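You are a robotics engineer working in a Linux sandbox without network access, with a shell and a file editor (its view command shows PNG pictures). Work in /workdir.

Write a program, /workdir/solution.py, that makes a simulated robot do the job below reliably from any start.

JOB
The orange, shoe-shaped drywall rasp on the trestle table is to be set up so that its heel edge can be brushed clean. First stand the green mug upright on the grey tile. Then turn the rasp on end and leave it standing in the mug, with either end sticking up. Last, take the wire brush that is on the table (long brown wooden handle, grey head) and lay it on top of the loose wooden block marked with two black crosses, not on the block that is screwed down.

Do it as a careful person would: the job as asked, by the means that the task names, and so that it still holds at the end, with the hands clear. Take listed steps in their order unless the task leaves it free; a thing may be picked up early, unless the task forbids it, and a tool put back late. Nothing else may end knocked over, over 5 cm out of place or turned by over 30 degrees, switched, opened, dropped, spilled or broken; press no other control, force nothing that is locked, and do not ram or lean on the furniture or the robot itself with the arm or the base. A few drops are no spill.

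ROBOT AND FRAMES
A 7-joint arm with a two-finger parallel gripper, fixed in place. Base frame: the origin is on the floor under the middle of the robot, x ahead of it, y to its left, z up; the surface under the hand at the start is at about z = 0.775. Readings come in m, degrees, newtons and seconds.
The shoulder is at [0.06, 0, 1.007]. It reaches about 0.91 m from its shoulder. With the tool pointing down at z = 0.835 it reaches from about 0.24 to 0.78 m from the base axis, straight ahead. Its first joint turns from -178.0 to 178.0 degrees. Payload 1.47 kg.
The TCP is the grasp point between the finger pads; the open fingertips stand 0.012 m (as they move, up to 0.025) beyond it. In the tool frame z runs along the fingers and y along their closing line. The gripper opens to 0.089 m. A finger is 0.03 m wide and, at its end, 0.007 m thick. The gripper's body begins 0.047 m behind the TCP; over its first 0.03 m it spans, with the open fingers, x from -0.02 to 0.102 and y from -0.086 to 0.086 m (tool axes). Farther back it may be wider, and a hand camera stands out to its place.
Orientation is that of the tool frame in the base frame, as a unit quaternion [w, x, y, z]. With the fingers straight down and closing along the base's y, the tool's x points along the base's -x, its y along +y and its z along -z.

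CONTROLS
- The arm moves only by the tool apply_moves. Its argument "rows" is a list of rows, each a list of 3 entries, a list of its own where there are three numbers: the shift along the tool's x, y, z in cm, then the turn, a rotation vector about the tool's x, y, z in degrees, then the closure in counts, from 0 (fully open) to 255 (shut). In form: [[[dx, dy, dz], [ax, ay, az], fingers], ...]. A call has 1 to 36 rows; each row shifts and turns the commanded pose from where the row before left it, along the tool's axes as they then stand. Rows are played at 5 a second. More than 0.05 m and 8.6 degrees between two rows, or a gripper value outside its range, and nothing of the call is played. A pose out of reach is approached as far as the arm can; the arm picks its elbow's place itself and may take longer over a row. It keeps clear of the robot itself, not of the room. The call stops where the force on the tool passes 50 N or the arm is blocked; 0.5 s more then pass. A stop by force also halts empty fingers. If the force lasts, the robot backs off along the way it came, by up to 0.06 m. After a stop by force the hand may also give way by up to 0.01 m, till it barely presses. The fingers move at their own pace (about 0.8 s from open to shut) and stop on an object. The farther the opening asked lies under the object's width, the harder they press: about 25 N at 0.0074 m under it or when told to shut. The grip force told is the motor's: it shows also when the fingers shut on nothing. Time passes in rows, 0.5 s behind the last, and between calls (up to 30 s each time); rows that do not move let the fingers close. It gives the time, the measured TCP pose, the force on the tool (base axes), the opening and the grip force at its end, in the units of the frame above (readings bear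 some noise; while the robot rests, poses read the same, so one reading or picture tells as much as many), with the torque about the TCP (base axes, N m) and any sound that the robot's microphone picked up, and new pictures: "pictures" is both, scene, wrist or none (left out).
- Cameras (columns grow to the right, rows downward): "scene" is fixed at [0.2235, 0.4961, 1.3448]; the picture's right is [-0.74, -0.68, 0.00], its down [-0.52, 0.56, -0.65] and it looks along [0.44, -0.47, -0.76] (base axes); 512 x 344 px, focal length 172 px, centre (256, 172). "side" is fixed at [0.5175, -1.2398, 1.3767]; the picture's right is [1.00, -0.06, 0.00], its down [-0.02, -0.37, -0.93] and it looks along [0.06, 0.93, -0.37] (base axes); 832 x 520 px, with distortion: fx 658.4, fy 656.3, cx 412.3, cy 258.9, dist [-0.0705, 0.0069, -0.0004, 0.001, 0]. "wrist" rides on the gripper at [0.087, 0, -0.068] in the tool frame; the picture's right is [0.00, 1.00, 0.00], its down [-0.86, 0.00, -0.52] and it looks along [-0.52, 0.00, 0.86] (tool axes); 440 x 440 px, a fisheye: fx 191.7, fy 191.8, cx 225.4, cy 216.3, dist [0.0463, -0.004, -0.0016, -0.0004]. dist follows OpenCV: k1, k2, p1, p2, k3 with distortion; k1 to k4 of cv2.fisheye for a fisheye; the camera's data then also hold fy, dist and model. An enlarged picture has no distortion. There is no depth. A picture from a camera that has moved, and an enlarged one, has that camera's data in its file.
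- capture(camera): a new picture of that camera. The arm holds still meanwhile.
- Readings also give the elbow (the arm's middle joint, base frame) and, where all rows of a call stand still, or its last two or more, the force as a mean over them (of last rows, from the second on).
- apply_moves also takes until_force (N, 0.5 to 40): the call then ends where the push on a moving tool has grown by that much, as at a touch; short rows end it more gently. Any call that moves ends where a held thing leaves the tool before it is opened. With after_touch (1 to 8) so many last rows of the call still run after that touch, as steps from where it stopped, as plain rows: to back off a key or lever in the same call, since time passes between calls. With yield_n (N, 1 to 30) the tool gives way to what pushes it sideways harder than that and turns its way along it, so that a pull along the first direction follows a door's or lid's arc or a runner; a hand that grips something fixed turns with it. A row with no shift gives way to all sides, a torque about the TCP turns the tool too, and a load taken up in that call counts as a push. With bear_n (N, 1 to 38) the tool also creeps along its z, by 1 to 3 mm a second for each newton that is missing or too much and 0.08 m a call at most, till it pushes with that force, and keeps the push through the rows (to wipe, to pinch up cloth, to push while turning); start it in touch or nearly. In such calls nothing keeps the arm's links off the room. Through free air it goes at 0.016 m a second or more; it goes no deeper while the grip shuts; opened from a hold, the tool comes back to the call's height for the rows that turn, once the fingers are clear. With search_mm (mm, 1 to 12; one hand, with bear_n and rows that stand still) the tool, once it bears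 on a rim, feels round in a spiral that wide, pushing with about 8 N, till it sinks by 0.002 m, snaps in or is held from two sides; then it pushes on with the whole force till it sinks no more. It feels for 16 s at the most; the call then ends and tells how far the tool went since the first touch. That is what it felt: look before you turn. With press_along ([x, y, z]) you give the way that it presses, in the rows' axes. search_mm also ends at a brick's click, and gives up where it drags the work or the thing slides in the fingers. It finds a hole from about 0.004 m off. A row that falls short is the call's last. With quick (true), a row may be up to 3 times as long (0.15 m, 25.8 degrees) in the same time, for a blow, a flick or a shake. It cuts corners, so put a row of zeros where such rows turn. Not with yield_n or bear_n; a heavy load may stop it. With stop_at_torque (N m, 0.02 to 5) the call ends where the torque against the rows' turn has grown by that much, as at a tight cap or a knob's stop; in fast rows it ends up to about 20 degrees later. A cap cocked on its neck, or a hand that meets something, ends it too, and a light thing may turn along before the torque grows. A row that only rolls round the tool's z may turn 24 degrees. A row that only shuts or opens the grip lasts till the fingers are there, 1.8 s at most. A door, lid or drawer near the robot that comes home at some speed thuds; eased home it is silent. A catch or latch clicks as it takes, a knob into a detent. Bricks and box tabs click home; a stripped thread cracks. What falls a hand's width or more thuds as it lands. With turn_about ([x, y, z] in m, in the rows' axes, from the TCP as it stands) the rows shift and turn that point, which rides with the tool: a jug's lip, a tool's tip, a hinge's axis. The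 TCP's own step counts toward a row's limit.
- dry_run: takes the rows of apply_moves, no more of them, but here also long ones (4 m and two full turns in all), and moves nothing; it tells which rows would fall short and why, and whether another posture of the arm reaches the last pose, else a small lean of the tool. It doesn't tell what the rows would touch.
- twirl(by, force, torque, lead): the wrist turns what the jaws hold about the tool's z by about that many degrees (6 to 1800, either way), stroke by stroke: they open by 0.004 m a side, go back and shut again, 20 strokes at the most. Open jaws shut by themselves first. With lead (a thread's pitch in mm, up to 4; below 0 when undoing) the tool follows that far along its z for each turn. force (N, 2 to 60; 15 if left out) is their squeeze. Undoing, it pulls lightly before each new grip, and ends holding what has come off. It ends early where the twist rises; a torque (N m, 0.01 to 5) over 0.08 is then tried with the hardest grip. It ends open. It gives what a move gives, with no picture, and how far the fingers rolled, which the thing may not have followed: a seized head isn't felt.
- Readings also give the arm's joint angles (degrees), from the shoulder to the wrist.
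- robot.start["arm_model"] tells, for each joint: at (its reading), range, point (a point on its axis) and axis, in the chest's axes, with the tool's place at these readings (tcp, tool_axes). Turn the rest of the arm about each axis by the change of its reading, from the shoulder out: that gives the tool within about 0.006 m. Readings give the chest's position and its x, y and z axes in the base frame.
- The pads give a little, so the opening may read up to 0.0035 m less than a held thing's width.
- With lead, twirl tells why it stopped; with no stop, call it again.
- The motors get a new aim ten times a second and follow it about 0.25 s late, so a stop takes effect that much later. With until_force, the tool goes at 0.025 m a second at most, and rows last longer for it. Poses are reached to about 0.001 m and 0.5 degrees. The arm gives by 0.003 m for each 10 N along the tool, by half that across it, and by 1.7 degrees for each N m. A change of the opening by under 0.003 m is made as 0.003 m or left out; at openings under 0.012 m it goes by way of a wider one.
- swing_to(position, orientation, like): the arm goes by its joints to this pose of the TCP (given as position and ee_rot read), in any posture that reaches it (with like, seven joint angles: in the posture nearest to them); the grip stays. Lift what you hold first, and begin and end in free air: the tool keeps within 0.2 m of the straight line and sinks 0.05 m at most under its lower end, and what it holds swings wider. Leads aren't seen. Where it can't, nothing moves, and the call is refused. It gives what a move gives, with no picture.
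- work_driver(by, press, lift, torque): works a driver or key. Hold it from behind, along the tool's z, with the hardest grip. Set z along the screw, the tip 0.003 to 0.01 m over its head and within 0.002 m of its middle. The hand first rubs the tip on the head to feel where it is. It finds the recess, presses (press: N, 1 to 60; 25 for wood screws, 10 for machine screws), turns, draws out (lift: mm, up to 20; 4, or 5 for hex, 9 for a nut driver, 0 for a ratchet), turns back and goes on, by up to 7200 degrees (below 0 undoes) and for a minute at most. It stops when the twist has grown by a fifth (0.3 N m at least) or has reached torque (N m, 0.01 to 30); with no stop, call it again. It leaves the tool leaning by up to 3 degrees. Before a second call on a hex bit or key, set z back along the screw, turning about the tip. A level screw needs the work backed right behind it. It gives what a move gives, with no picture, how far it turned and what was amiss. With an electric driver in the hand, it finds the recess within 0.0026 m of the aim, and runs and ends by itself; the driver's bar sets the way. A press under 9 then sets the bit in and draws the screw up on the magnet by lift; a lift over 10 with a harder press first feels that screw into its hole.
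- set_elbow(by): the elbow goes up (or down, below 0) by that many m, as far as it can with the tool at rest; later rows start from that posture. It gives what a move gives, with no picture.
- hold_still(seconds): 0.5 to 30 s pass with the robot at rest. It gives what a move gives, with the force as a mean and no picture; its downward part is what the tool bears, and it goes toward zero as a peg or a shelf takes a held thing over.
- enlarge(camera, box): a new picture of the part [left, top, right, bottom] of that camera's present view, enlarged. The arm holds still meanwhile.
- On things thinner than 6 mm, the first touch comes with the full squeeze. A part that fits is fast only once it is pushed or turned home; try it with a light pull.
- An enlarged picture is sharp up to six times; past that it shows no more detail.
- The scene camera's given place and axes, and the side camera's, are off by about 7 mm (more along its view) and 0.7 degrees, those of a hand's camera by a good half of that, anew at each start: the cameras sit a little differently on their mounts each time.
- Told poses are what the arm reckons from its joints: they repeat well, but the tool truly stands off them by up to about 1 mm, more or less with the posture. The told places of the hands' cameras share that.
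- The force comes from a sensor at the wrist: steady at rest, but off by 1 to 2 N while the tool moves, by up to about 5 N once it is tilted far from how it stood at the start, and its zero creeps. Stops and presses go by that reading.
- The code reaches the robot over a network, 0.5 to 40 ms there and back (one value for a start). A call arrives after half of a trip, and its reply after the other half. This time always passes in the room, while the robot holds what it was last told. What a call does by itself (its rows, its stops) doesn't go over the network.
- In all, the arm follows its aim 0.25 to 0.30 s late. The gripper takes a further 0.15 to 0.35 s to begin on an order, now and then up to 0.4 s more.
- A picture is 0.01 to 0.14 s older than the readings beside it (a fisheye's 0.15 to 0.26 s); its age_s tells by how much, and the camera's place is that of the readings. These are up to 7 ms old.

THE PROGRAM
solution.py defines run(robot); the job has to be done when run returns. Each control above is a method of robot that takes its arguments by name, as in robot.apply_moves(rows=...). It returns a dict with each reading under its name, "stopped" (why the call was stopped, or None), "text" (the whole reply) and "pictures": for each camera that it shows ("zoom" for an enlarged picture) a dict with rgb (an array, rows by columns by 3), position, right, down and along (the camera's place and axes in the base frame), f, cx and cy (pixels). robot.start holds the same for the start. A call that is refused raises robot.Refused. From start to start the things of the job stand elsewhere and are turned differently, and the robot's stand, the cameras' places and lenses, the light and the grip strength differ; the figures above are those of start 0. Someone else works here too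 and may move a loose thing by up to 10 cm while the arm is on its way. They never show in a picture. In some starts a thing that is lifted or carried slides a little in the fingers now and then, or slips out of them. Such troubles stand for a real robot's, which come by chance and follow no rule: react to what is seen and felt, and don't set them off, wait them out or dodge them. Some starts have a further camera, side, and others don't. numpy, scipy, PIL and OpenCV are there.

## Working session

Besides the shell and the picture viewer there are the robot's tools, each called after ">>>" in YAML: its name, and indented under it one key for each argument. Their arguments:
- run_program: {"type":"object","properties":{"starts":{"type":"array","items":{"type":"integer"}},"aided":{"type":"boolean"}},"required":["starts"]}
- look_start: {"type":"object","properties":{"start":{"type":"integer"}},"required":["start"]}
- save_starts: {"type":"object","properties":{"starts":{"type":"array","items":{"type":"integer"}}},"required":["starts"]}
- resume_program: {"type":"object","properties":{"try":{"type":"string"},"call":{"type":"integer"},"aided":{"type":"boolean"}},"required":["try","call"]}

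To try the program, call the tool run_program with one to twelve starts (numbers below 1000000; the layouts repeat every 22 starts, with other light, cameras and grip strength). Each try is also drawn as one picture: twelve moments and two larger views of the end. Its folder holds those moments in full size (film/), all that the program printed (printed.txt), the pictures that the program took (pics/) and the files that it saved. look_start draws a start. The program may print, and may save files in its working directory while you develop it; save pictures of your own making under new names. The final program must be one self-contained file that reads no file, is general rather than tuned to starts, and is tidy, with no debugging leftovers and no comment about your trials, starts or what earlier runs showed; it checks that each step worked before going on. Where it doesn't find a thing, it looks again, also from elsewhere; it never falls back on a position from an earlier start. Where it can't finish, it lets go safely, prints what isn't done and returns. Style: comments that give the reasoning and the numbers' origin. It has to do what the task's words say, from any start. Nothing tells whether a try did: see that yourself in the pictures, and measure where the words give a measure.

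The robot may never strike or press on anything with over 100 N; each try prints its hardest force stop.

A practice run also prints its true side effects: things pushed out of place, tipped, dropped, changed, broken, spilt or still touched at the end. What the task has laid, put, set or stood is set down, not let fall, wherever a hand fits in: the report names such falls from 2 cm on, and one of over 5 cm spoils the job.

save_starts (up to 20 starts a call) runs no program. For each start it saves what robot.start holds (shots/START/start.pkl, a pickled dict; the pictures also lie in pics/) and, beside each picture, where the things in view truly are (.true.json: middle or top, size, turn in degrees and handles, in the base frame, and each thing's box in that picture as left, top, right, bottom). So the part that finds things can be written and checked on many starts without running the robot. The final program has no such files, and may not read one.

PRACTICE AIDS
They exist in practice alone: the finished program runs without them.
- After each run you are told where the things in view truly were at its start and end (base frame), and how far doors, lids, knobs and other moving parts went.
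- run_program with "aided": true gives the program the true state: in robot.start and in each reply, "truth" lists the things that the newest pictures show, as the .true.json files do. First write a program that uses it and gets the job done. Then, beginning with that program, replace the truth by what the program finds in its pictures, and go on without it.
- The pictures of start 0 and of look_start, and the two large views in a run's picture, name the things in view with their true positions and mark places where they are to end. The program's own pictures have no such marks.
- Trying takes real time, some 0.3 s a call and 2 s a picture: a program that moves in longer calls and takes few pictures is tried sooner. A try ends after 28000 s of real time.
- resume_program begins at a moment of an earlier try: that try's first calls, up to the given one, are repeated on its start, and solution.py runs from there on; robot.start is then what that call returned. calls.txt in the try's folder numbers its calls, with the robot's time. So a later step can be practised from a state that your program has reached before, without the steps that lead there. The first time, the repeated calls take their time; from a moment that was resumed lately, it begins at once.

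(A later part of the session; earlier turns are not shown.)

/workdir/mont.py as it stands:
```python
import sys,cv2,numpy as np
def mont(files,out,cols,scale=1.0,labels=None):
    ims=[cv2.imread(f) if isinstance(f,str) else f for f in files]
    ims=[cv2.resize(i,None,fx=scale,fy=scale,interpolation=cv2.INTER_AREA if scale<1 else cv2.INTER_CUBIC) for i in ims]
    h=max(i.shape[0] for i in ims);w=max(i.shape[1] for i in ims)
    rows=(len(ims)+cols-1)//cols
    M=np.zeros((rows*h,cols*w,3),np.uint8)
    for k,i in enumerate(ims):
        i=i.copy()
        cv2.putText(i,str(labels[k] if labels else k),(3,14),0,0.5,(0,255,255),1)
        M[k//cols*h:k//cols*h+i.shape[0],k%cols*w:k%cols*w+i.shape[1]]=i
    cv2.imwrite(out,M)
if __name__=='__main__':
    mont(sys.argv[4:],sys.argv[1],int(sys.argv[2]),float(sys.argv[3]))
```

```bash
cd /workdir && cat src/40_things.py src/50_arm.py
```

```text
# ------------------------------------------------------------------- things
# A thing's frame has its origin under its middle, x along it and z up.

def box(xs, width, zs):
    return lattice(xs, (-width / 2, width / 2), zs)


def disc(r, *heights, x=0.0, corners=24):
    return np.vstack([towards(np.arange(corners) * 360 / corners) * r + [x, 0, z] for z in heights])


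def share(view, points, test):
    """The share of the points in view whose tints pass a test."""
    tint, clear = view.sample(points[None])
    return float(np.mean(test(*tint[clear].T))) if clear.sum() > 3 else 0.0


def is_green(_, red, blue):
    return (red < -0.15) & (blue < -0.2)


class Thing:
    """name; parts, for fitting outlines; solids, the room that it takes up;
    period, the turn after which it looks the same; size, half its length."""

    def likeness(self, frame, view):
        """0 to 1: whether what lies within the outline looks like this thing."""
        raise NotImplementedError

    def guesses(self, view, grid, count):
        """The likeliest frames within a grid, by sliding the outline as seen
        from above over the picture laid flat."""
        templates = []
        for corners, contrast in self.parts:
            height = (corners[:, 2].max() * 2 + corners[:, 2].mean()) / 3
            tint, clear = view.sample(grid.points(TABLE + height))
            shade = cv2.GaussianBlur(tint @ np.float32(contrast), (0, 0), 0.7)
            slope = np.dstack(np.gradient(shade)) * cv2.erode(clear.astype(np.uint8), np.ones((5, 5)))[..., None]
            edges = [cv2.dilate(np.tanh(np.maximum(slope @ np.float32(-3 * way[:2]), 0)), np.ones((2, 2)))
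                     for way in towards(np.arange(0, 360, 22.5))]
            points, normals = outline(corners, 5 * UP, min(0.012, np.ptp(corners[:, 0]) / 4))
            templates.append(([np.pad(edge, 60) for edge in edges], points, normals))
        best, turns = np.zeros(grid.shape, np.float32), np.zeros(grid.shape)
        for yaw in np.arange(0, self.period, np.degrees(2 * grid.cell / self.size)):
            score, turn = np.zeros_like(best), Frame.level(0, 0, 0, yaw)
            for edges, points, normals in templates:
                ways = np.rint((bearing(normals) + yaw) / 22.5).astype(int) % 16
                cells = np.rint(turn(points)[:, :2] / grid.cell).astype(int) + 60
                score += sum(edges[way][i:i + grid.shape[0], j:j + grid.shape[1]]
                             for way, (i, j) in zip(ways, cells)) / len(points)
            turns[score > best] = yaw
            best = np.maximum(best, score)
        peaks = np.argwhere(best == cv2.dilate(best, np.ones((15, 15))))
        peaks = peaks[np.argsort(-best[tuple(peaks.T)])[:count]]
        return [Frame.level(*grid.place(peak, TABLE), turns[tuple(peak)]) for peak in peaks]

    def settle(self, frame, views):
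        """Fits a guess to the views. Returns the frame and its rating, 0 to 1."""
        freedom = np.diag([0.012, 0.012, 0, 0, 0, 0.012 / self.size])[[0, 1, 5] if self.period > 1 else [0, 1]]
        frame, support, _ = fit_outline(self.parts, frame, views, freedom, 4)
        return frame, support * np.mean([self.likeness(frame, view) for view in views])


class Mug(Thing):
    """Green outside and white inside; from above the rim is a bright ring. x points to the handle."""
    name, period, size = "mug", 1, MUG_RADIUS
    solids = [disc(MUG_RADIUS, 0, MUG_HEIGHT), box((MUG_RADIUS, 0.077), 0.012, (0.020, 0.082))]
    parts = [(disc(MUG_RADIUS, 0.002, 0.093), np.array([0, -3, -1.5])),
             (disc(MUG_BORE, 0.094), np.array([-4, 0, 0])),
             (disc(0.0378, 0.094), np.array([3, 0, 2]))]

    def handle_votes(self, frame, view):
        """For each turn of the mug, in steps of 5 degrees: the green points less
        half the others along the handle's bow, where it shows beside the body."""
        bow = np.array([[0.055 + 0.016 * np.cos(a), 0, 0.051 + 0.025 * np.sin(a)] for a in np.linspace(-2, 2, 15)])
        points = np.array([frame(Frame.level(0, 0, 0, yaw)(bow)) for yaw in range(0, 360, 5)])
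        tint, clear = view.sample(points)
        body = view.covered(frame(disc(MUG_RADIUS + 0.003, 0, MUG_HEIGHT)))
        clear &= view.pick(body, view.project(points)) == 0
        return np.mean(clear * np.where(is_green(*np.moveaxis(tint, -1, 0)), 1, -0.5), axis=1)

    def likeness(self, frame, view):
        ring = disc(1, 0)
        facing = np.sum(ring @ frame.R.T * unit(view.camera.p - frame(ring * MUG_RADIUS)), axis=1) > 0.15
        wall = frame(np.vstack([ring[facing] * MUG_RADIUS + z * UP for z in (0.03, 0.05, 0.07)]))
        green = max(share(view, wall, is_green) if facing.sum() > 2 else 0, self.handle_votes(frame, view).max())
        # The far rim shows no green, nor its outer edge against a bright table: 0.55 is full support.
        return min(2 * green, 1) / 0.55

    def settle(self, frame, views):
        frame, rating = super().settle(frame, views)
        votes = ndimage.uniform_filter1d(sum(self.handle_votes(frame, view) for view in views), 3, mode="wrap")
        if votes.max() > 0.2:
            frame = frame * Frame.level(0, 0, 0, 5.0 * votes.argmax())
        return frame, min(rating, 1.0)


class Tile(Thing):
    name, period, size = "tile", 90, TILE_SIDE / 2
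    solids = [box((-size, size), TILE_SIDE, (0, TILE_HEIGHT))]
    parts = [(solids[0], np.array([-2, -6, 6]))]

    def likeness(self, frame, view):
        top = frame(lattice(*[np.linspace(-0.065, 0.065, 12)] * 2, [TILE_HEIGHT]))
        return share(view, top, lambda light, red, blue: (abs(red) < 0.07) & (abs(blue + 0.03) < 0.08)
                     & (abs(light - np.median(light)) < 0.3))


class Rasp(Thing):
    """An orange hump on a thin black sole."""
    name, period, size = "rasp", 180, RASP_LENGTH / 2
    hump = np.vstack([box((-x, x), width - narrower, zs)
                      for x, width, top in ((0.065, 0.034, 0.027), (0.058, 0.039, 0.034),
                                            (0.032, 0.042, 0.043), (0.005, 0.042, RASP_HEIGHT))
                      for narrower, zs in ((0, (0.005, top - 0.008)), (0.010, (top,)))])
    solids = [np.vstack([hump, box((-size, size), RASP_WIDTH, (0, 0.004))])]
    parts = [(hump, np.array([0, 1.5, -1.5]))]

    def likeness(self, frame, view):
        inside = frame(lattice(np.linspace(-0.055, 0.055, 15), (-0.012, 0, 0.012), [0.022]))
        return share(view, inside, lambda _, red, blue: (red > 0.4) & (blue < -0.3))


class Brush(Thing):
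    """A flat brown handle with the grey head on top of its +x end."""
    name, period, size = "brush", 360, BRUSH_LENGTH / 2
    solids = [box((-size, size), BRUSH_WIDTH, (0, HANDLE_HEIGHT)), box((0.022, 0.122), 0.016, (0, BRUSH_HEIGHT))]
    parts = [(solids[0], np.array([-3, 6, 0])), (solids[1], np.array([-1, -8, 8]))]

    def likeness(self, frame, view):
        handle = frame(lattice(np.linspace(-0.12, 0, 20), (-0.004, 0.004), [HANDLE_HEIGHT]))
        head = frame(lattice(np.linspace(0.035, 0.11, 20), (-0.003, 0.003), [BRUSH_HEIGHT - 0.003]))
        return (share(view, handle, lambda _, red, blue: (abs(red - 0.22) < 0.12) & (abs(blue + 0.18) < 0.14))
                * share(view, head, lambda _, red, blue: (abs(red) < 0.09) & (abs(blue) < 0.11)))


class Block(Thing):
    """Told from the screwed-down block by its two crosses and its otherwise plain top."""
    name, period, size = "marked block", 180, BLOCK_LENGTH / 2
    solids = [box((-size, size), BLOCK_WIDTH, (0, BLOCK_HEIGHT))]
    parts = [(solids[0], np.array([0, 4, -8]))] + [
        (disc(0.0045, BLOCK_HEIGHT, x=x, corners=8), np.array([-4, 0, 0])) for x in (-CROSS_SPACING / 2, CROSS_SPACING / 2)]

    def likeness(self, frame, view):
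        xs, ys = np.arange(-0.070, 0.0705, 0.001), np.arange(-0.034, 0.0345, 0.001)
        top = lattice(xs, ys, [BLOCK_HEIGHT]).reshape(len(xs), len(ys), 3)
        tint, clear = view.sample(frame(top))
        if clear.mean() < 0.6:
            return 0.0
        light = tint[..., 0] - cv2.medianBlur(np.uint8(tint[..., 0] * 40), 25) / np.float32(40)
        # The crosses are 13 mm wide, in lines of 2 mm.
        offs = np.sort([np.abs(np.abs(top[..., 0]) - CROSS_SPACING / 2), np.abs(top[..., 1])], axis=0)
        crosses = cv2.GaussianBlur(np.float32((offs[0] < 0.0011) & (offs[1] < 0.0066)), (0, 0), 1.6)
        dark = cv2.GaussianBlur(np.float32(-light * clear), (0, 0), 0.8)
        return max(float(cv2.matchTemplate(dark, crosses[5:-5, 5:-5], cv2.TM_CCOEFF_NORMED).max()), 0.0)


MUG, TILE, RASP, BRUSH, BLOCK = THINGS = Mug(), Tile(), Rasp(), Brush(), Block()


# ---------------------------------------------------------------------- arm

class Setback(Exception):
    """A step did not go as planned; it is tried afresh from a new look."""


class Failure(Exception):
    """The job can't go on."""


class Arm:
    """Moves the tool through poses in the base frame."""

    def __init__(self, robot):
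        self.robot, self.closure = robot, 0
        self.note(robot.start)

    def note(self, reply):
        w, x, y, z = reply["ee_rot"]
        axes = Rotation.from_quat([x, y, z, w]).as_matrix() * [1, -1, -1]
        heading, roll, pitch = Rotation.from_matrix(axes).as_euler("ZXY", degrees=True)
        self.pose = make_pose(reply["position"], heading, -pitch, roll)
        self.opening, self.reply = reply["width"], reply

    @property
    def tool(self):
        return tool_frame(self.pose)

    def rows(self, poses):
        axes = tool_axes(poses)
        shifts = np.einsum("nij,ni->nj", axes[:-1], np.diff(poses[:, :3], axis=0)) * 100
        turns = Rotation.from_matrix(axes[:-1].swapaxes(1, 2) @ axes[1:]).as_rotvec(degrees=True)
        return [[shift.tolist(), turn.tolist(), self.closure] for shift, turn in zip(shifts, turns)]

    def move(self, *way, step=0.04, turn=7.0, **guard):
        """Goes through the waypoints; False if the robot stopped short. Two still
        rows at the end let the arm, which lags by 0.3 s, come to rest."""
        poses = between([self.pose, *way], step, turn)
        rows = self.rows(np.vstack([poses, poses[-1], poses[-1]]))
        for first in range(0, len(rows), 36):
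            self.note(self.robot.apply_moves(rows=rows[first:first + 36], **guard))
            if self.reply["stopped"]:
                return False
        return True

    def can_follow(self, way):
        """Whether the robot's own check finds a way within reach and joint limits."""
        poses = between([self.pose, *way], 0.05, 12.0)
        poses = poses[np.unique(np.linspace(0, len(poses) - 1, 36).round().astype(int))]
        try:
            reply = self.robot.dry_run(rows=self.rows(poses))
        except self.robot.Refused:
            return False
        note("dry", reply)
        return not reply.get("would fall short")

    def set_opening(self, opening):
        self.closure = int(np.clip(round(255 * (1 - opening / OPEN)), 0, 255))
        self.note(self.robot.apply_moves(rows=[[[0, 0, 0], [0, 0, 0], self.closure]] * 3))

    def swing(self, pose):
        """Goes by the joints into the plain posture: elbow up, wrist unrolled."""
        x, y, z, w = Rotation.from_matrix(tool_axes(pose)).as_quat()
        self.note(self.robot.swing_to(position=pose[:3].tolist(), orientation=[w, x, y, z],
                                      like=[float(bearing(pose)), 0, 0, 110, 0, 40, 0]))
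```

```bash
cd /workdir && cat src/55_eyes.py; cat dev/log.py dbg.py
```

```text
# ------------------------------------------------------------------ looking

def spread_points(parts, spacing):
    """Points all through convex parts, about a spacing apart."""
    cloud = np.vstack([np.linspace(corner, part, 24).reshape(-1, 3) for part in parts for corner in part])
    _, first = np.unique(np.rint(cloud / spacing), axis=0, return_index=True)
    return np.unique(np.vstack([cloud[first], *parts]), axis=0)


def hand_points(opening):
    """Points of the fingers' ends, and of the rest of the hand with the wrist,
    whose last link may stand out 0.12 m to any side."""
    parts = hand_parts(opening)
    wrist = [disc(0.045, -0.15, -0.20, -0.28, corners=12), disc(0.08, -WRIST_BACK), disc(0.12, -WRIST_BACK)]
    return (spread_points(parts[0:2] + parts[3:5], 0.007),
            np.vstack([spread_points([parts[2]] + parts[5:], 0.016), *wrist]))


def placed(points, poses):
    """Points of the tool frame at each of many poses."""
    return poses[:, None, :3] + points @ tool_axes(poses).swapaxes(1, 2)


class Bench:
    """What is known of the table, and the moves and looks that keep it up to date."""

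    FOUND = 0.7         # a thing in plain view rates 0.8 to 1, a look-alike up to 0.6
    UNMEASURED = 0.16   # height allowed for where the relief is unknown

    def __init__(self, robot):
        self.arm, self.relief = Arm(robot), Relief()
        self.white = white_of(robot.start["pictures"]["wrist"])
        self.correction = None
        self.leads = {}         # thing: places where it may be
        self.places = {}        # thing: its frame, as last seen
        self.studied = []
        self.load = None        # the Hold on what is in the fingers

    def solids(self, *but):
        return [frame(solid) for thing, frame in self.places.items() if thing not in but for solid in thing.solids]

    def base_under(self, thing, place):
        """The height at which a thing rests there: on the tile, on the block or on the table."""
        for support in {TILE, BLOCK} & set(self.places) - {thing}:
            extent = support.solids[0].max(0)
            if np.all(np.abs(self.places[support].inverse()(place)[:2]) < extent[:2]):
                return TABLE + extent[2]
        return TABLE

    def route(self, goal, gap=0.025):
        """A way to a pose, as straight and as low as reach and relief allow."""
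        way = between([self.arm.pose, goal], 0.025, 6.0)
        points = np.vstack(hand_points(self.arm.opening) + ((self.load.points(),) if self.load else ()))
        heights = self.relief.with_solids(self.solids(), self.UNMEASURED)
        heights = cv2.dilate(heights, cv2.getStructuringElement(cv2.MORPH_ELLIPSE, (13, 13)))
        ends = way[[0, -1]]
        for _ in range(3):
            # Between its ends the way keeps off the robot's own column and within reach.
            inner = way[1:-1]
            inner[:, :2] *= np.maximum(0.34 / radius(inner), 1)[:, None]
            for _ in range(25 * (len(inner) > 0)):
                inner[spare_reach(inner) < 0.008, :2] *= 0.99
            cloud = placed(points, way)
            needed = way[:, 2] + np.max(TABLE + heights[self.relief.grid.index(cloud)] + gap - cloud[..., 2], axis=1)
            # Each rise starts a step early and falls off by 25 mm a step.
            steps = np.abs(np.subtract.outer(*[np.arange(len(way))] * 2))
            way[:, 2] = np.maximum(way[:, 2], np.max(needed - 0.025 * (steps - 1).clip(0), axis=1))
        return [*way, ends[1]]

    def travel(self, goal):
        if not self.arm.move(*self.route(goal), step=0.03 if self.load else 0.045):
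            self.check_load()
            raise Setback(f"the arm stopped on its way: {self.arm.reply['stopped']}")
        self.check_load()

    def check_load(self):
        if self.load and self.arm.opening < self.load.width - 0.005:
            thing, frame = self.load.thing, self.arm.tool * self.load.frame
            self.leads[thing], self.load = [frame.p], None
            raise Setback(f"the {thing.name} slipped out of the fingers")

    def look(self):
        picture = self.arm.robot.capture(camera="wrist")["pictures"]["wrist"]
        return View(picture, self.arm.tool, self.arm.opening, self.white, self.correction)

    def look_from(self, spot, height, turn=0.0):
        """Looks down from a height over a spot, leaning no more than reach needs:
        the less the lean, the less the fingers hide."""
        eye = towards(bearing(spot)) * np.clip(radius(spot), 0.42, 0.84) + (TABLE + height) * UP
        poses = np.array([make_pose(eye, bearing(eye) + turn, lean, point=CAMERA) for lean in range(14, 46, 2)])
        self.travel(poses[np.argmax(spare_reach(poses) > 0.02)])
        return self.look()

    def survey(self):
        """Looks over the half circle ahead, and farther out wherever there is
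        table, and notes where each thing may be."""
        angles = np.linspace(90, -90, 9) * (1 if bearing(self.arm.pose) > 0 else -1)
        views = [self.look_from(0.47 * towards(angle), 0.385, 20 * (-1) ** n) for n, angle in enumerate(angles)]
        for angle in np.linspace(angles[-1], angles[0], 11):
            strip = np.linspace(0.6, 0.9, 30)[:, None] * towards(angle) + TABLE * UP
            view = min(views[:len(angles)], key=lambda v: radius(v.told.p - strip[0]))
            if share(view, strip, lambda _, red, blue: (red > 0.03) & (blue < -0.08)) > 0.2:
                views.append(self.look_from(0.80 * towards(angle), 0.37))
        if self.correction is None:
            self.correction = camera_correction(views)
            for view in views:
                view.camera = view.told * self.correction
        for thing in THINGS:
            sightings = [thing.settle(guess, [view]) for view in views
                         for guess in thing.guesses(view, Grid.around(view.camera.p, 0.3, 0.003), 3)]
            spots, ratings = np.array([s[0].p for s in sightings]), np.array([s[1] for s in sightings])
            # What lies on the table shows at the same spot in every view; the floor's clutter doesn't.
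            apart = radius(spots[:, None] - spots)
            weights = (apart < 0.02) @ ratings ** 3 + 0.01 * ratings
            self.leads[thing] = []
            while len(self.leads[thing]) < 3 and weights.max() > 0.05:
                best = weights.argmax()
                self.leads[thing].append(spots[best])
                weights[apart[best] < 0.08] = 0

    def spot(self, thing, view, near, within=0.14):
        """Finds a thing near a place in one view and notes it; None if it isn't to be seen."""
        guesses = thing.guesses(view, Grid.around(near, within + thing.size + 0.01, 0.003), 3)
        guesses += [self.places[thing]] if thing in self.places else []
        guesses = [Frame([*g.p[:2], self.base_under(thing, g.p)], g.R) for g in guesses if radius(g.p - near) < within]
        frame, rating = max([thing.settle(guess, [view]) for guess in guesses], key=lambda s: s[1], default=(None, 0))
        note("spot", thing, frame, rating)
        if rating < self.FOUND:
            return None
        self.places[thing], self.leads[thing] = frame, [frame.p]
        self.relief.forget(frame(solid) for solid in thing.solids)
        return frame

    def find(self, thing):
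        """Looks at a thing from above. If it isn't where it was, looks round
        that place and then over the whole table again."""
        for attempt in range(3):
            if attempt:
                self.survey()
            for lead in self.leads[thing]:
                out, left = towards(bearing(lead)), towards(bearing(lead) + 90)
                for shift in (-0.03 * out, 0.09 * left - 0.08 * out, -0.09 * left - 0.08 * out):
                    frame = self.spot(thing, self.look_from(lead + shift, 0.31), lead, 0.2)
                    if frame:
                        return frame
        raise Failure(f"the {thing.name} is nowhere to be seen")

    def study(self, thing):
        """Finds a thing and measures the relief round it, from the corners of an 8 cm square."""
        place = self.find(thing).p
        if all(radius(place - old) > 0.05 for old in self.studied):
            out, left = towards(bearing(place)), towards(bearing(place) + 90)
            middle = out * np.clip(radius(place) - 0.05, 0.46, 0.80)
            views = [self.look_from(middle + 0.04 * (a * out + b * left), 0.31)
                     for a, b in ((1, 1), (-1, 1), (-1, -1), (1, -1))]
            self.relief.measure(views, place)
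            self.relief.forget(self.solids())
            self.studied.append(place)
            if not self.spot(thing, views[-1], place):
                self.find(thing)
        return self.places[thing]
# ---- development logging (not part of the final program)
import pickle, time, traceback
LOG=[]; VIEWS=[]; TRUTH={}; CTX={}
NAMES={'mug':'mug','tile':'floor tile','rasp':'drywall rasp','brush':'wire brush','marked block':'marked block'}
def fmt(x):
    if isinstance(x,Thing): return x.name
    if isinstance(x,Hold): return x.thing.name+fmt(x.frame)
    if isinstance(x,Frame): return f"F({np.round(x.p*1000,1).tolist()} rv{np.round(Rotation.from_matrix(x.R).as_rotvec(degrees=True),1).tolist()})"
    if isinstance(x,np.ndarray): return str(np.round(x,4).tolist())
    if isinstance(x,dict): return str({k:v for k,v in x.items() if k in('stopped','wrist_force','torque','width','finger_force','joint angles','would fall short','sound','t')})
    if isinstance(x,(float,np.floating)): return f"{x:.4f}"
    return str(x)
def note(*a):
    s=' '.join(fmt(x) for x in a)
    if a[0]=='dry' and not a[1].get('would fall short'): s='dry ok '+a[1]['text'][:80]
    elif a[0]=='dry': s='dry '+a[1]['text'][:300]
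    if a[0]=='spot' and a[2] is not None and NAMES[a[1].name] in TRUTH:
        t=TRUTH[NAMES[a[1].name]]; c=np.array(t['centre'])-(0.017*towards(t['yaw']) if a[1] is MUG else 0)
        s+=f" ERR {np.round((a[2].p-c)[:2]*1000,1).tolist()} {wrap(a[2].yaw-t['yaw'],max(a[1].period,360*(a[1] is MUG))):.1f} tilt {t['tilt']}"
    if a[0]=='hold' and NAMES[a[1].thing.name] in TRUTH:
        t=TRUTH[NAMES[a[1].thing.name]]; F=CTX['job'].arm.tool*a[1].frame
        s+=f" believed {fmt(F)} TRUE {t['centre']} yaw {t['yaw']} tilt {t['tilt']}"
    LOG.append(f"[c{CTX.get('n',0)} v{len(VIEWS)-1}] "+s)
class Spy:
    def __init__(s,r): s.r=r; s.start=r.start; s.Refused=r.Refused
    def __getattr__(s,k):
        def f(**kw):
            o=getattr(s.r,k)(**kw); CTX['n']=CTX.get('n',0)+1
            if k=='capture':
                TRUTH.clear(); TRUTH.update({t['name']:t for t in o.get('truth') or []}); j=CTX['job']
                VIEWS.append(dict(tag='',pic=o['pictures']['wrist'],truth=o.get('truth'),pose=j.arm.pose.copy(),width=j.arm.opening,load=j.load and (j.load.thing.name,j.load.frame.p,j.load.frame.R),call=CTX['n']))
            elif k=='apply_moves' and (o['stopped'] or 'sound' in o['text'].lower() or 'hear' in o['text'].lower()): note('STOP',o['text'][:400].replace('\n',' | '))
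            return o
        return f
_run=run; _init=Bench.__init__; _print=print
def _i(self,r): CTX['job']=self; _init(self,r)
Bench.__init__=_i
def print(*a): note('PRINT',*a); _print(*a)
def run(robot):
    try: _run(Spy(robot))
    except Exception: s=traceback.format_exc(); LOG.append(s); _print(s[-600:])
    finally:
        j=CTX['job']; C=j.correction
        open('notes.txt','w').write('\n'.join(LOG)+'\n')
        pickle.dump(VIEWS,open('log.pkl','wb')); np.savez_compressed('relief.npz',h=j.relief.heights,k=j.relief.known,Cp=C.p if C else np.zeros(3),CR=C.R if C else np.eye(3))
import sys,os,glob,pickle,time
import numpy as np, cv2
from mont import mont
def note(*a): pass
for f in sorted(glob.glob('/workdir/src/*.py')): exec(compile(open(f).read(),f,'exec'))
NAMES={MUG:'mug',TILE:'floor tile',RASP:'drywall rasp',BRUSH:'wire brush',BLOCK:'marked block'}
BY={t.name:t for t in THINGS}
def rundir(r): return glob.glob(f'/workdir/runs/*{r}')[-1] if not os.path.isdir(r) else r
class Run:
    def __init__(s,r):
        s.d=rundir(r); s.L=pickle.load(open(s.d+'/log.pkl','rb')); z=np.load(s.d+'/relief.npz'); s.C=Frame(z['Cp'],z['CR'])
        s.relief=Relief(); s.relief.heights=z['h']; s.relief.known=z['k']
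        s.W=white_of({'rgb':cv2.imread(s.d+'/pics/000_wrist.png')[...,::-1]})
    def view(s,k):
        e=s.L[k]; v=View(e['pic'],tool_frame(e['pose']),e['width'],s.W,s.C); v.rgb=untint(v.tints)
        v.T={t['name']:t for t in e['truth'] or []}; v.load=e['load'] and Hold(BY[e['load'][0]],Frame(*e['load'][1:]),e['width'],None); v.pose=e['pose']
        return v
def bgr(a): return np.clip(a,0,255).astype(np.uint8)[...,::-1].copy()
def untint(t):
    g=t[...,0]-(t[...,1]+t[...,2])/3
    return np.exp(np.stack([g+t[...,1],g,g+t[...,2]],-1))-4
def hcol(H,top=0.16): return cv2.applyColorMap(np.clip(H/top*255,0,255).astype(np.uint8),cv2.COLORMAP_TURBO)
def pic(v,k=1.5,mask=True):
    a=v.rgb*min(2.5,170/np.percentile(v.rgb[60:300,80:360],75))
    im=cv2.resize(bgr(a),None,fx=k,fy=k,interpolation=cv2.INTER_CUBIC)
    if mask:
        cs,_=cv2.findContours(cv2.resize(np.uint8(v.clear),None,fx=k,fy=k),cv2.RETR_LIST,cv2.CHAIN_APPROX_NONE); cv2.drawContours(im,cs,-1,(255,0,255),1)
    return im
def draw(im,view,parts,frame,k=1.5,col=(0,255,255)):
    for c in parts:
        c=c[0] if isinstance(c,tuple) else c
        for q in view.project(outline(frame(c),view.camera.p,0.004)[0]): cv2.circle(im,(int((q[0]+.5)*k),int((q[1]+.5)*k)),1,col,-1)
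    return im
def tf(v,th):
    t=v.T[NAMES[th]]; c=np.array(t['centre'])-(0.017*towards(t['yaw']) if th is MUG else 0)
    return Frame.level(c[0],c[1],t['foot_top_z'][0],t['yaw'])
if __name__=='__main__':
    out=[];lab=[]
    for a in sys.argv[1:]:
        r,ks=a.split(':'); R=Run(r)
        for k in ks.split(','):
            v=R.view(int(k)); im=pic(v,1.2)
            if v.load: draw(im,v,v.load.thing.parts,v.tool*v.load.frame,1.2)
            out.append(im); lab.append(f'{r} {k}')
    mont(out,'v/a.png',min(len(out),3 if len(out)<7 else 4),1 if len(out)<7 else .8,lab)
```

```bash
cd /workdir && cat src/60_job.py
```

```text
# ----------------------------------------------------------------- handling

def pose_of(frame, near):
    """The pose of a tool frame, with the heading on the same turn as a nearby pose's."""
    heading, roll, pitch = Rotation.from_matrix(frame.R * [1, -1, -1]).as_euler("ZXY", degrees=True)
    return np.array([*frame.p, near[3] + wrap(heading - near[3]), -pitch, roll])


def apart(a, b, thing):
    """How far a thing's ends move between two frames."""
    turn = wrap(a.yaw - b.yaw, thing.period) if thing.period > 1 else 0
    return radius(a.p - b.p) + abs(np.radians(turn)) * thing.size


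class Hold:
    """A thing in the fingers: its frame in the tool's, and the opening on it."""

    def __init__(self, thing, frame, width, taken_at):
        self.thing, self.frame, self.width, self.taken_at = thing, frame, width, taken_at

    def points(self):
        return self.frame(spread_points(self.thing.solids, 0.012))


def ease(poses, room, opening, load=None):
    """For each pose, how much room it leaves to the neighbours and to the edge
    of reach (also 6 cm higher up). More than 15 mm and 30 mm counts no further."""
    fingers, rest = hand_points(opening)
    gap = np.minimum(room(placed(fingers, poses)).min(1), room(placed(rest, poses)).min(1) - 0.006)
    if load is not None:
        gap = np.minimum(gap, room(placed(load, poses)).min(1) - 0.003)
    reach = np.minimum(spare_reach(poses), spare_reach(shifted(poses, 0.06 * UP)))
    return np.where(reach > 0.003, np.minimum(gap, 0.015) + 0.3 * np.minimum(reach, 0.03), -np.inf)


def off_radial(poses):
    return np.abs(poses[:, 3] - bearing(poses))


class Job(Bench):
    """The three steps. Each is a pick and a set-down between looks."""

    def choose(self, poses, merits, hover):
        """The best pose that the arm can get to from above."""
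        merits = merits.copy()
        for _ in range(20):
            best = merits.argmax()
            if merits[best] == -np.inf:
                break
            note("choose", poses[best], merits[best])
            if self.arm.can_follow(self.route(shifted(poses[best], hover * UP)) + [poses[best]]):
                return best
            merits[np.abs(poses[:, 3:] - poses[best, 3:]).sum(1) < 1] = -np.inf
        raise Setback("no pose within reach")

    def pick(self, thing, grasp, opening, width, hover):
        """Takes a thing, looking again above it and once more before the fingers close."""
        self.arm.set_opening(opening)
        self.travel(shifted(grasp, hover * UP))
        for lowered in (False, True):
            before = self.places[thing]
            frame = self.spot(thing, self.look(), before.p, 0.05)
            if not frame or apart(frame, before, thing) > (0.008 if lowered else 0.02):
                self.arm.move(shifted(self.arm.pose, hover * lowered * UP), step=0.02)
                raise Setback(f"the {thing.name} is no longer where it was")
            if not lowered:
                turn = wrap(frame.yaw - before.yaw, thing.period) if thing.period > 1 else 0
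                moved = Frame.level(*frame.p, turn) * Frame(-before.p)
                grasp = pose_of(moved * tool_frame(grasp), grasp)
                if not self.arm.move(shifted(grasp, hover * UP), grasp, step=0.005, until_force=3):
                    self.arm.move(shifted(grasp, hover * UP), step=0.02)
                    raise Setback(f"a finger touched something beside the {thing.name}")
        held = self.arm.tool.inverse() * frame
        self.arm.set_opening(width - 0.012)
        note("grip", self.arm.reply)
        if abs(self.arm.opening - width) > 0.006:
            self.arm.set_opening(opening)
            self.arm.move(shifted(grasp, hover * UP), step=0.02)
            raise Setback(f"the fingers closed to {self.arm.opening:.3f} m on the {thing.name}")
        # Closing has centred it between the fingers.
        self.load = Hold(thing, Frame(held.p * [1, 0, 1], held.R), self.arm.opening, grasp)
        del self.places[thing]
        self.arm.move(shifted(grasp, 0.035 * UP), step=0.015)
        self.check_load()

    def look_past_load(self):
        """Measures how the load sits in the fingers now, and gives the view with it masked."""
        view, load, tool = self.look(), self.load, self.arm.tool
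        # Between flat pads it can slide along the tool's x and z and swivel about its y.
        x, y, z = tool.R.T
        freedom = np.array([[*0.015 * x, 0, 0, 0], [*0.015 * z, 0, 0, 0], [0, 0, 0, *0.2 * y]])
        parts = [(load.frame(corners), contrast) for corners, contrast in load.thing.parts]
        moved, support, _ = fit_outline(parts, tool, [view], freedom, 5)
        note("hold", load, tool.inverse() * moved, support)
        view.hide([(tool * load.frame)(solid) for solid in load.thing.solids], 6)
        return view

    def set_down(self, target, plan, hover, opening):
        """Brings the load over the target, looks at both, and lowers it till it bears."""
        for _ in range(5):
            aimed_at = self.places[target]
            pose = plan(aimed_at)
            self.travel(shifted(pose, hover * UP))
            frame = self.spot(target, self.look_past_load(), aimed_at.p)
            if not frame:
                raise Setback(f"the {target.name} is no longer where it was")
            if apart(frame, aimed_at, target) < 0.015:
                break
        pose = shifted(pose, frame.p - aimed_at.p)
        touched = not self.arm.move(shifted(pose, hover * UP), shifted(pose, 0.008 * UP), step=0.005, until_force=3)
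        touched = touched or not self.arm.move(shifted(pose, -0.012 * UP), step=0.002, until_force=3)
        self.check_load()
        note("touch", touched, self.arm.pose - pose, self.arm.reply)
        if not touched or abs(self.arm.pose[2] - pose[2]) > 0.008:
            self.arm.move(shifted(pose, hover * UP), step=0.015)
            raise Setback(f"the {self.load.thing.name} did not come to bear at the height of the {target.name}")
        self.release(opening)

    def release(self, opening):
        thing = self.load.thing
        self.places[thing] = self.arm.tool * self.load.frame
        self.leads[thing], self.load = [self.places[thing].p], None
        self.arm.set_opening(opening)
        back = -self.arm.tool.R[:, 2]
        self.arm.move(shifted(self.arm.pose, 0.06 * unit(back + UP)), step=0.015)

    def put_back(self):
        """Sets a load down where it was taken."""
        if self.load:
            self.travel(shifted(self.load.taken_at, 0.04 * UP))
            self.arm.move(shifted(self.load.taken_at, -0.005 * UP), step=0.003, until_force=3)
            self.release(min(self.load.width + 0.014, OPEN))

    # -- the mug

    def mug_on_tile(self):
        foot = self.places[TILE].inverse()(self.places[MUG].p)
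        return np.abs(foot[:2]).max() < TILE_SIDE / 2 - MUG_RADIUS - 0.005

    def stand_mug(self):
        self.study(RASP)
        self.study(TILE)
        mug = self.study(MUG)
        if self.mug_on_tile():
            return
        room = Room(self.relief, self.solids(MUG) + [mug(MUG.solids[1])], mug.p)
        grasps = np.array([make_pose(mug.p + (MUG_HEIGHT - 0.020) * UP, bearing(mug.p) + turn, 15)
                           for turn in range(-80, 81, 10)])
        merits = ease(grasps, room, OPEN) - 3e-5 * off_radial(grasps)
        self.pick(MUG, grasps[self.choose(grasps, merits, 0.06)], OPEN, 2 * MUG_RADIUS, 0.06)
        self.set_down(TILE, self.plan_mug, 0.04, OPEN)
        self.find(MUG)
        if not self.mug_on_tile():
            raise Setback("the mug doesn't stand wholly on the tile")

    def plan_mug(self, tile):
        """On the tile's middle; a little aside, with the handle away, where the rasp lies close."""
        away = tile.p - self.places[RASP].p
        spot = tile.p + TILE_HEIGHT * UP + unit(away) * np.clip(0.22 - radius(away), 0, 0.015)
        stands = [Frame.level(*spot, yaw) for yaw in range(0, 360, 10)]
        poses = self.poses_for(stands)
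        merits = ease(poses, Room(self.relief, self.solids(TILE), spot), OPEN, self.load.points())
        merits += 0.002 * np.array([stand.R[:, 0] @ unit(away) for stand in stands]) - 5e-5 * off_radial(poses)
        return poses[self.choose(poses, merits, 0.04)]

    def poses_for(self, frames, held=None):
        """The poses of the tool that bring the load into each of the frames."""
        tools = [frame * (held or self.load.frame).inverse() for frame in frames]
        return np.array([pose_of(tool, [0, 0, 0, bearing(tool.p)]) for tool in tools])

    # -- the rasp

    def stand_rasp(self):
        rasp = self.study(RASP)
        room = Room(self.relief, self.solids(RASP), rasp.p)
        options = lattice((0, 180), (0.042, 0.047, 0.052), range(15, 50, 5), (0.054, 0.064))
        grasps = np.array([make_pose(rasp.p - back * towards(rasp.yaw + end) + 0.023 * UP, rasp.yaw + end, lean,
                                     point=(0, 0, 0.010)) for end, back, lean, _ in options])
        merits = np.where(options[:, 3] < 0.06, ease(grasps, room, 0.054) - 0.001, ease(grasps, room, 0.064))
        merits -= 1e-4 * np.abs(options[:, 2] - 32) + 0.1 * np.abs(options[:, 1] - 0.046) + 2e-5 * off_radial(grasps)
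        best = self.choose(grasps, merits, 0.06)
        self.pick(RASP, grasps[best], options[best, 3], 0.040, 0.06)
        self.set_down(MUG, self.plan_rasp, MUG_HEIGHT - MUG_FLOOR + 0.02, 0.062)
        self.look_from(self.places[MUG].p, 0.34)

    def plan_rasp(self, mug):
        """On end on the mug's floor, with the end that is away from the fingers down."""
        down = np.sign(self.load.frame.R[0, 0])
        on_end = Frame([0, 0, 0], [[0, 0, down], [0, 1, 0], [-down, 0, 0]]) * Frame([-down * RASP.size, 0, -RASP_HEIGHT / 2])
        poses = self.poses_for([Frame.level(*mug.p + MUG_FLOOR * UP, yaw) * on_end for yaw in range(0, 360, 10)])
        room = Room(self.relief, self.solids(MUG) + [mug(MUG.solids[1])], mug.p)
        merits = ease(poses, room, 0.062) - 1e-4 * np.abs(off_radial(poses) - 100)
        merits[spare_reach(shifted(poses, 0.11 * UP)) < 0.01] = -np.inf
        merits -= 2e-5 * np.abs(poses[:, 3] - self.arm.pose[3])
        return poses[self.choose(poses, merits, 0.11)]

    # -- the brush

    def brush_beds(self, block):
        """Frames for the brush on the block, and how far within its edges each one's balance point lies."""
        options = lattice(np.linspace(-0.04, 0.04, 5), (-0.02, 0, 0.02), range(0, 360, 10))
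        beds = [block * Frame.level(x, y, BLOCK_HEIGHT, yaw) for x, y, yaw in options]
        margins = []
        for bed in beds:
            points = block.inverse()(bed([[0, 0, 0], [BRUSH_BALANCE, 0, 0]]))
            margins.append(np.min([BLOCK_LENGTH / 2, BLOCK_WIDTH / 2] - np.abs(points[:, :2])))
        margins = np.array(margins)
        return [bed for bed, margin in zip(beds, margins) if margin > 0.018], margins[margins > 0.018]

    def brush_layings(self, block, held, room):
        beds, margins = self.brush_beds(block)
        poses = self.poses_for(beds, held)
        keep = (spare_reach(poses) > 0) & (off_radial(poses) < 100)
        if not keep.any():
            return poses, np.full(len(poses), -np.inf)
        merits = ease(poses[keep], room, 0.042, held(spread_points(BRUSH.solids, 0.012)))
        return poses[keep], merits + 0.3 * margins[keep]

    def lay_brush(self):
        block = self.study(BLOCK)
        brush = self.study(BRUSH)
        room, far_room = Room(self.relief, self.solids(BRUSH), brush.p), Room(self.relief, self.solids(BLOCK), block.p)
        options = lattice((1, -1), np.arange(-0.045, 0.02, 0.015), (25, 32, 39, 46))
        # The lower corner of the fingertips stays 3 mm over the table.
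        corner = (-0.015, 0, fingertip(BRUSH_WIDTH))
        grasps = np.array([make_pose(brush([BRUSH_BALANCE + way * along, 0, 0.003]), brush.yaw + 90 - 90 * way, lean,
                                     point=corner) for way, along, lean in options])
        merits = ease(grasps, room, 0.046) - 5e-5 * off_radial(grasps) - 0.1 * np.abs(options[:, 1]) - 1e-4 * options[:, 2]
        for n in np.flatnonzero(merits > -np.inf):
            merits[n] += self.brush_layings(block, tool_frame(grasps[n]).inverse() * brush, far_room)[1].max()
        self.pick(BRUSH, grasps[self.choose(grasps, merits, 0.055)], 0.046, BRUSH_WIDTH, 0.055)
        self.set_down(BLOCK, self.plan_brush, 0.05, 0.042)
        self.find(BRUSH)

    def plan_brush(self, block):
        poses, merits = self.brush_layings(block, self.load.frame, Room(self.relief, self.solids(BLOCK), block.p))
        return poses[self.choose(poses, merits, 0.05)]


BRUSH_BALANCE = 0.02


def run(robot):
    job = Job(robot)
    out = bearing(job.arm.pose)
    job.arm.swing(make_pose(0.47 * towards(out) + (TABLE + 0.385) * UP, out, 14, point=CAMERA))
    job.survey()
    for step in (job.stand_mug, job.stand_rasp, job.lay_brush):
        for _ in range(4):
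            try:
                step()
                break
            except Setback as setback:
                print(f"{step.__name__}: {setback}")
                job.put_back()
        else:
            return
```

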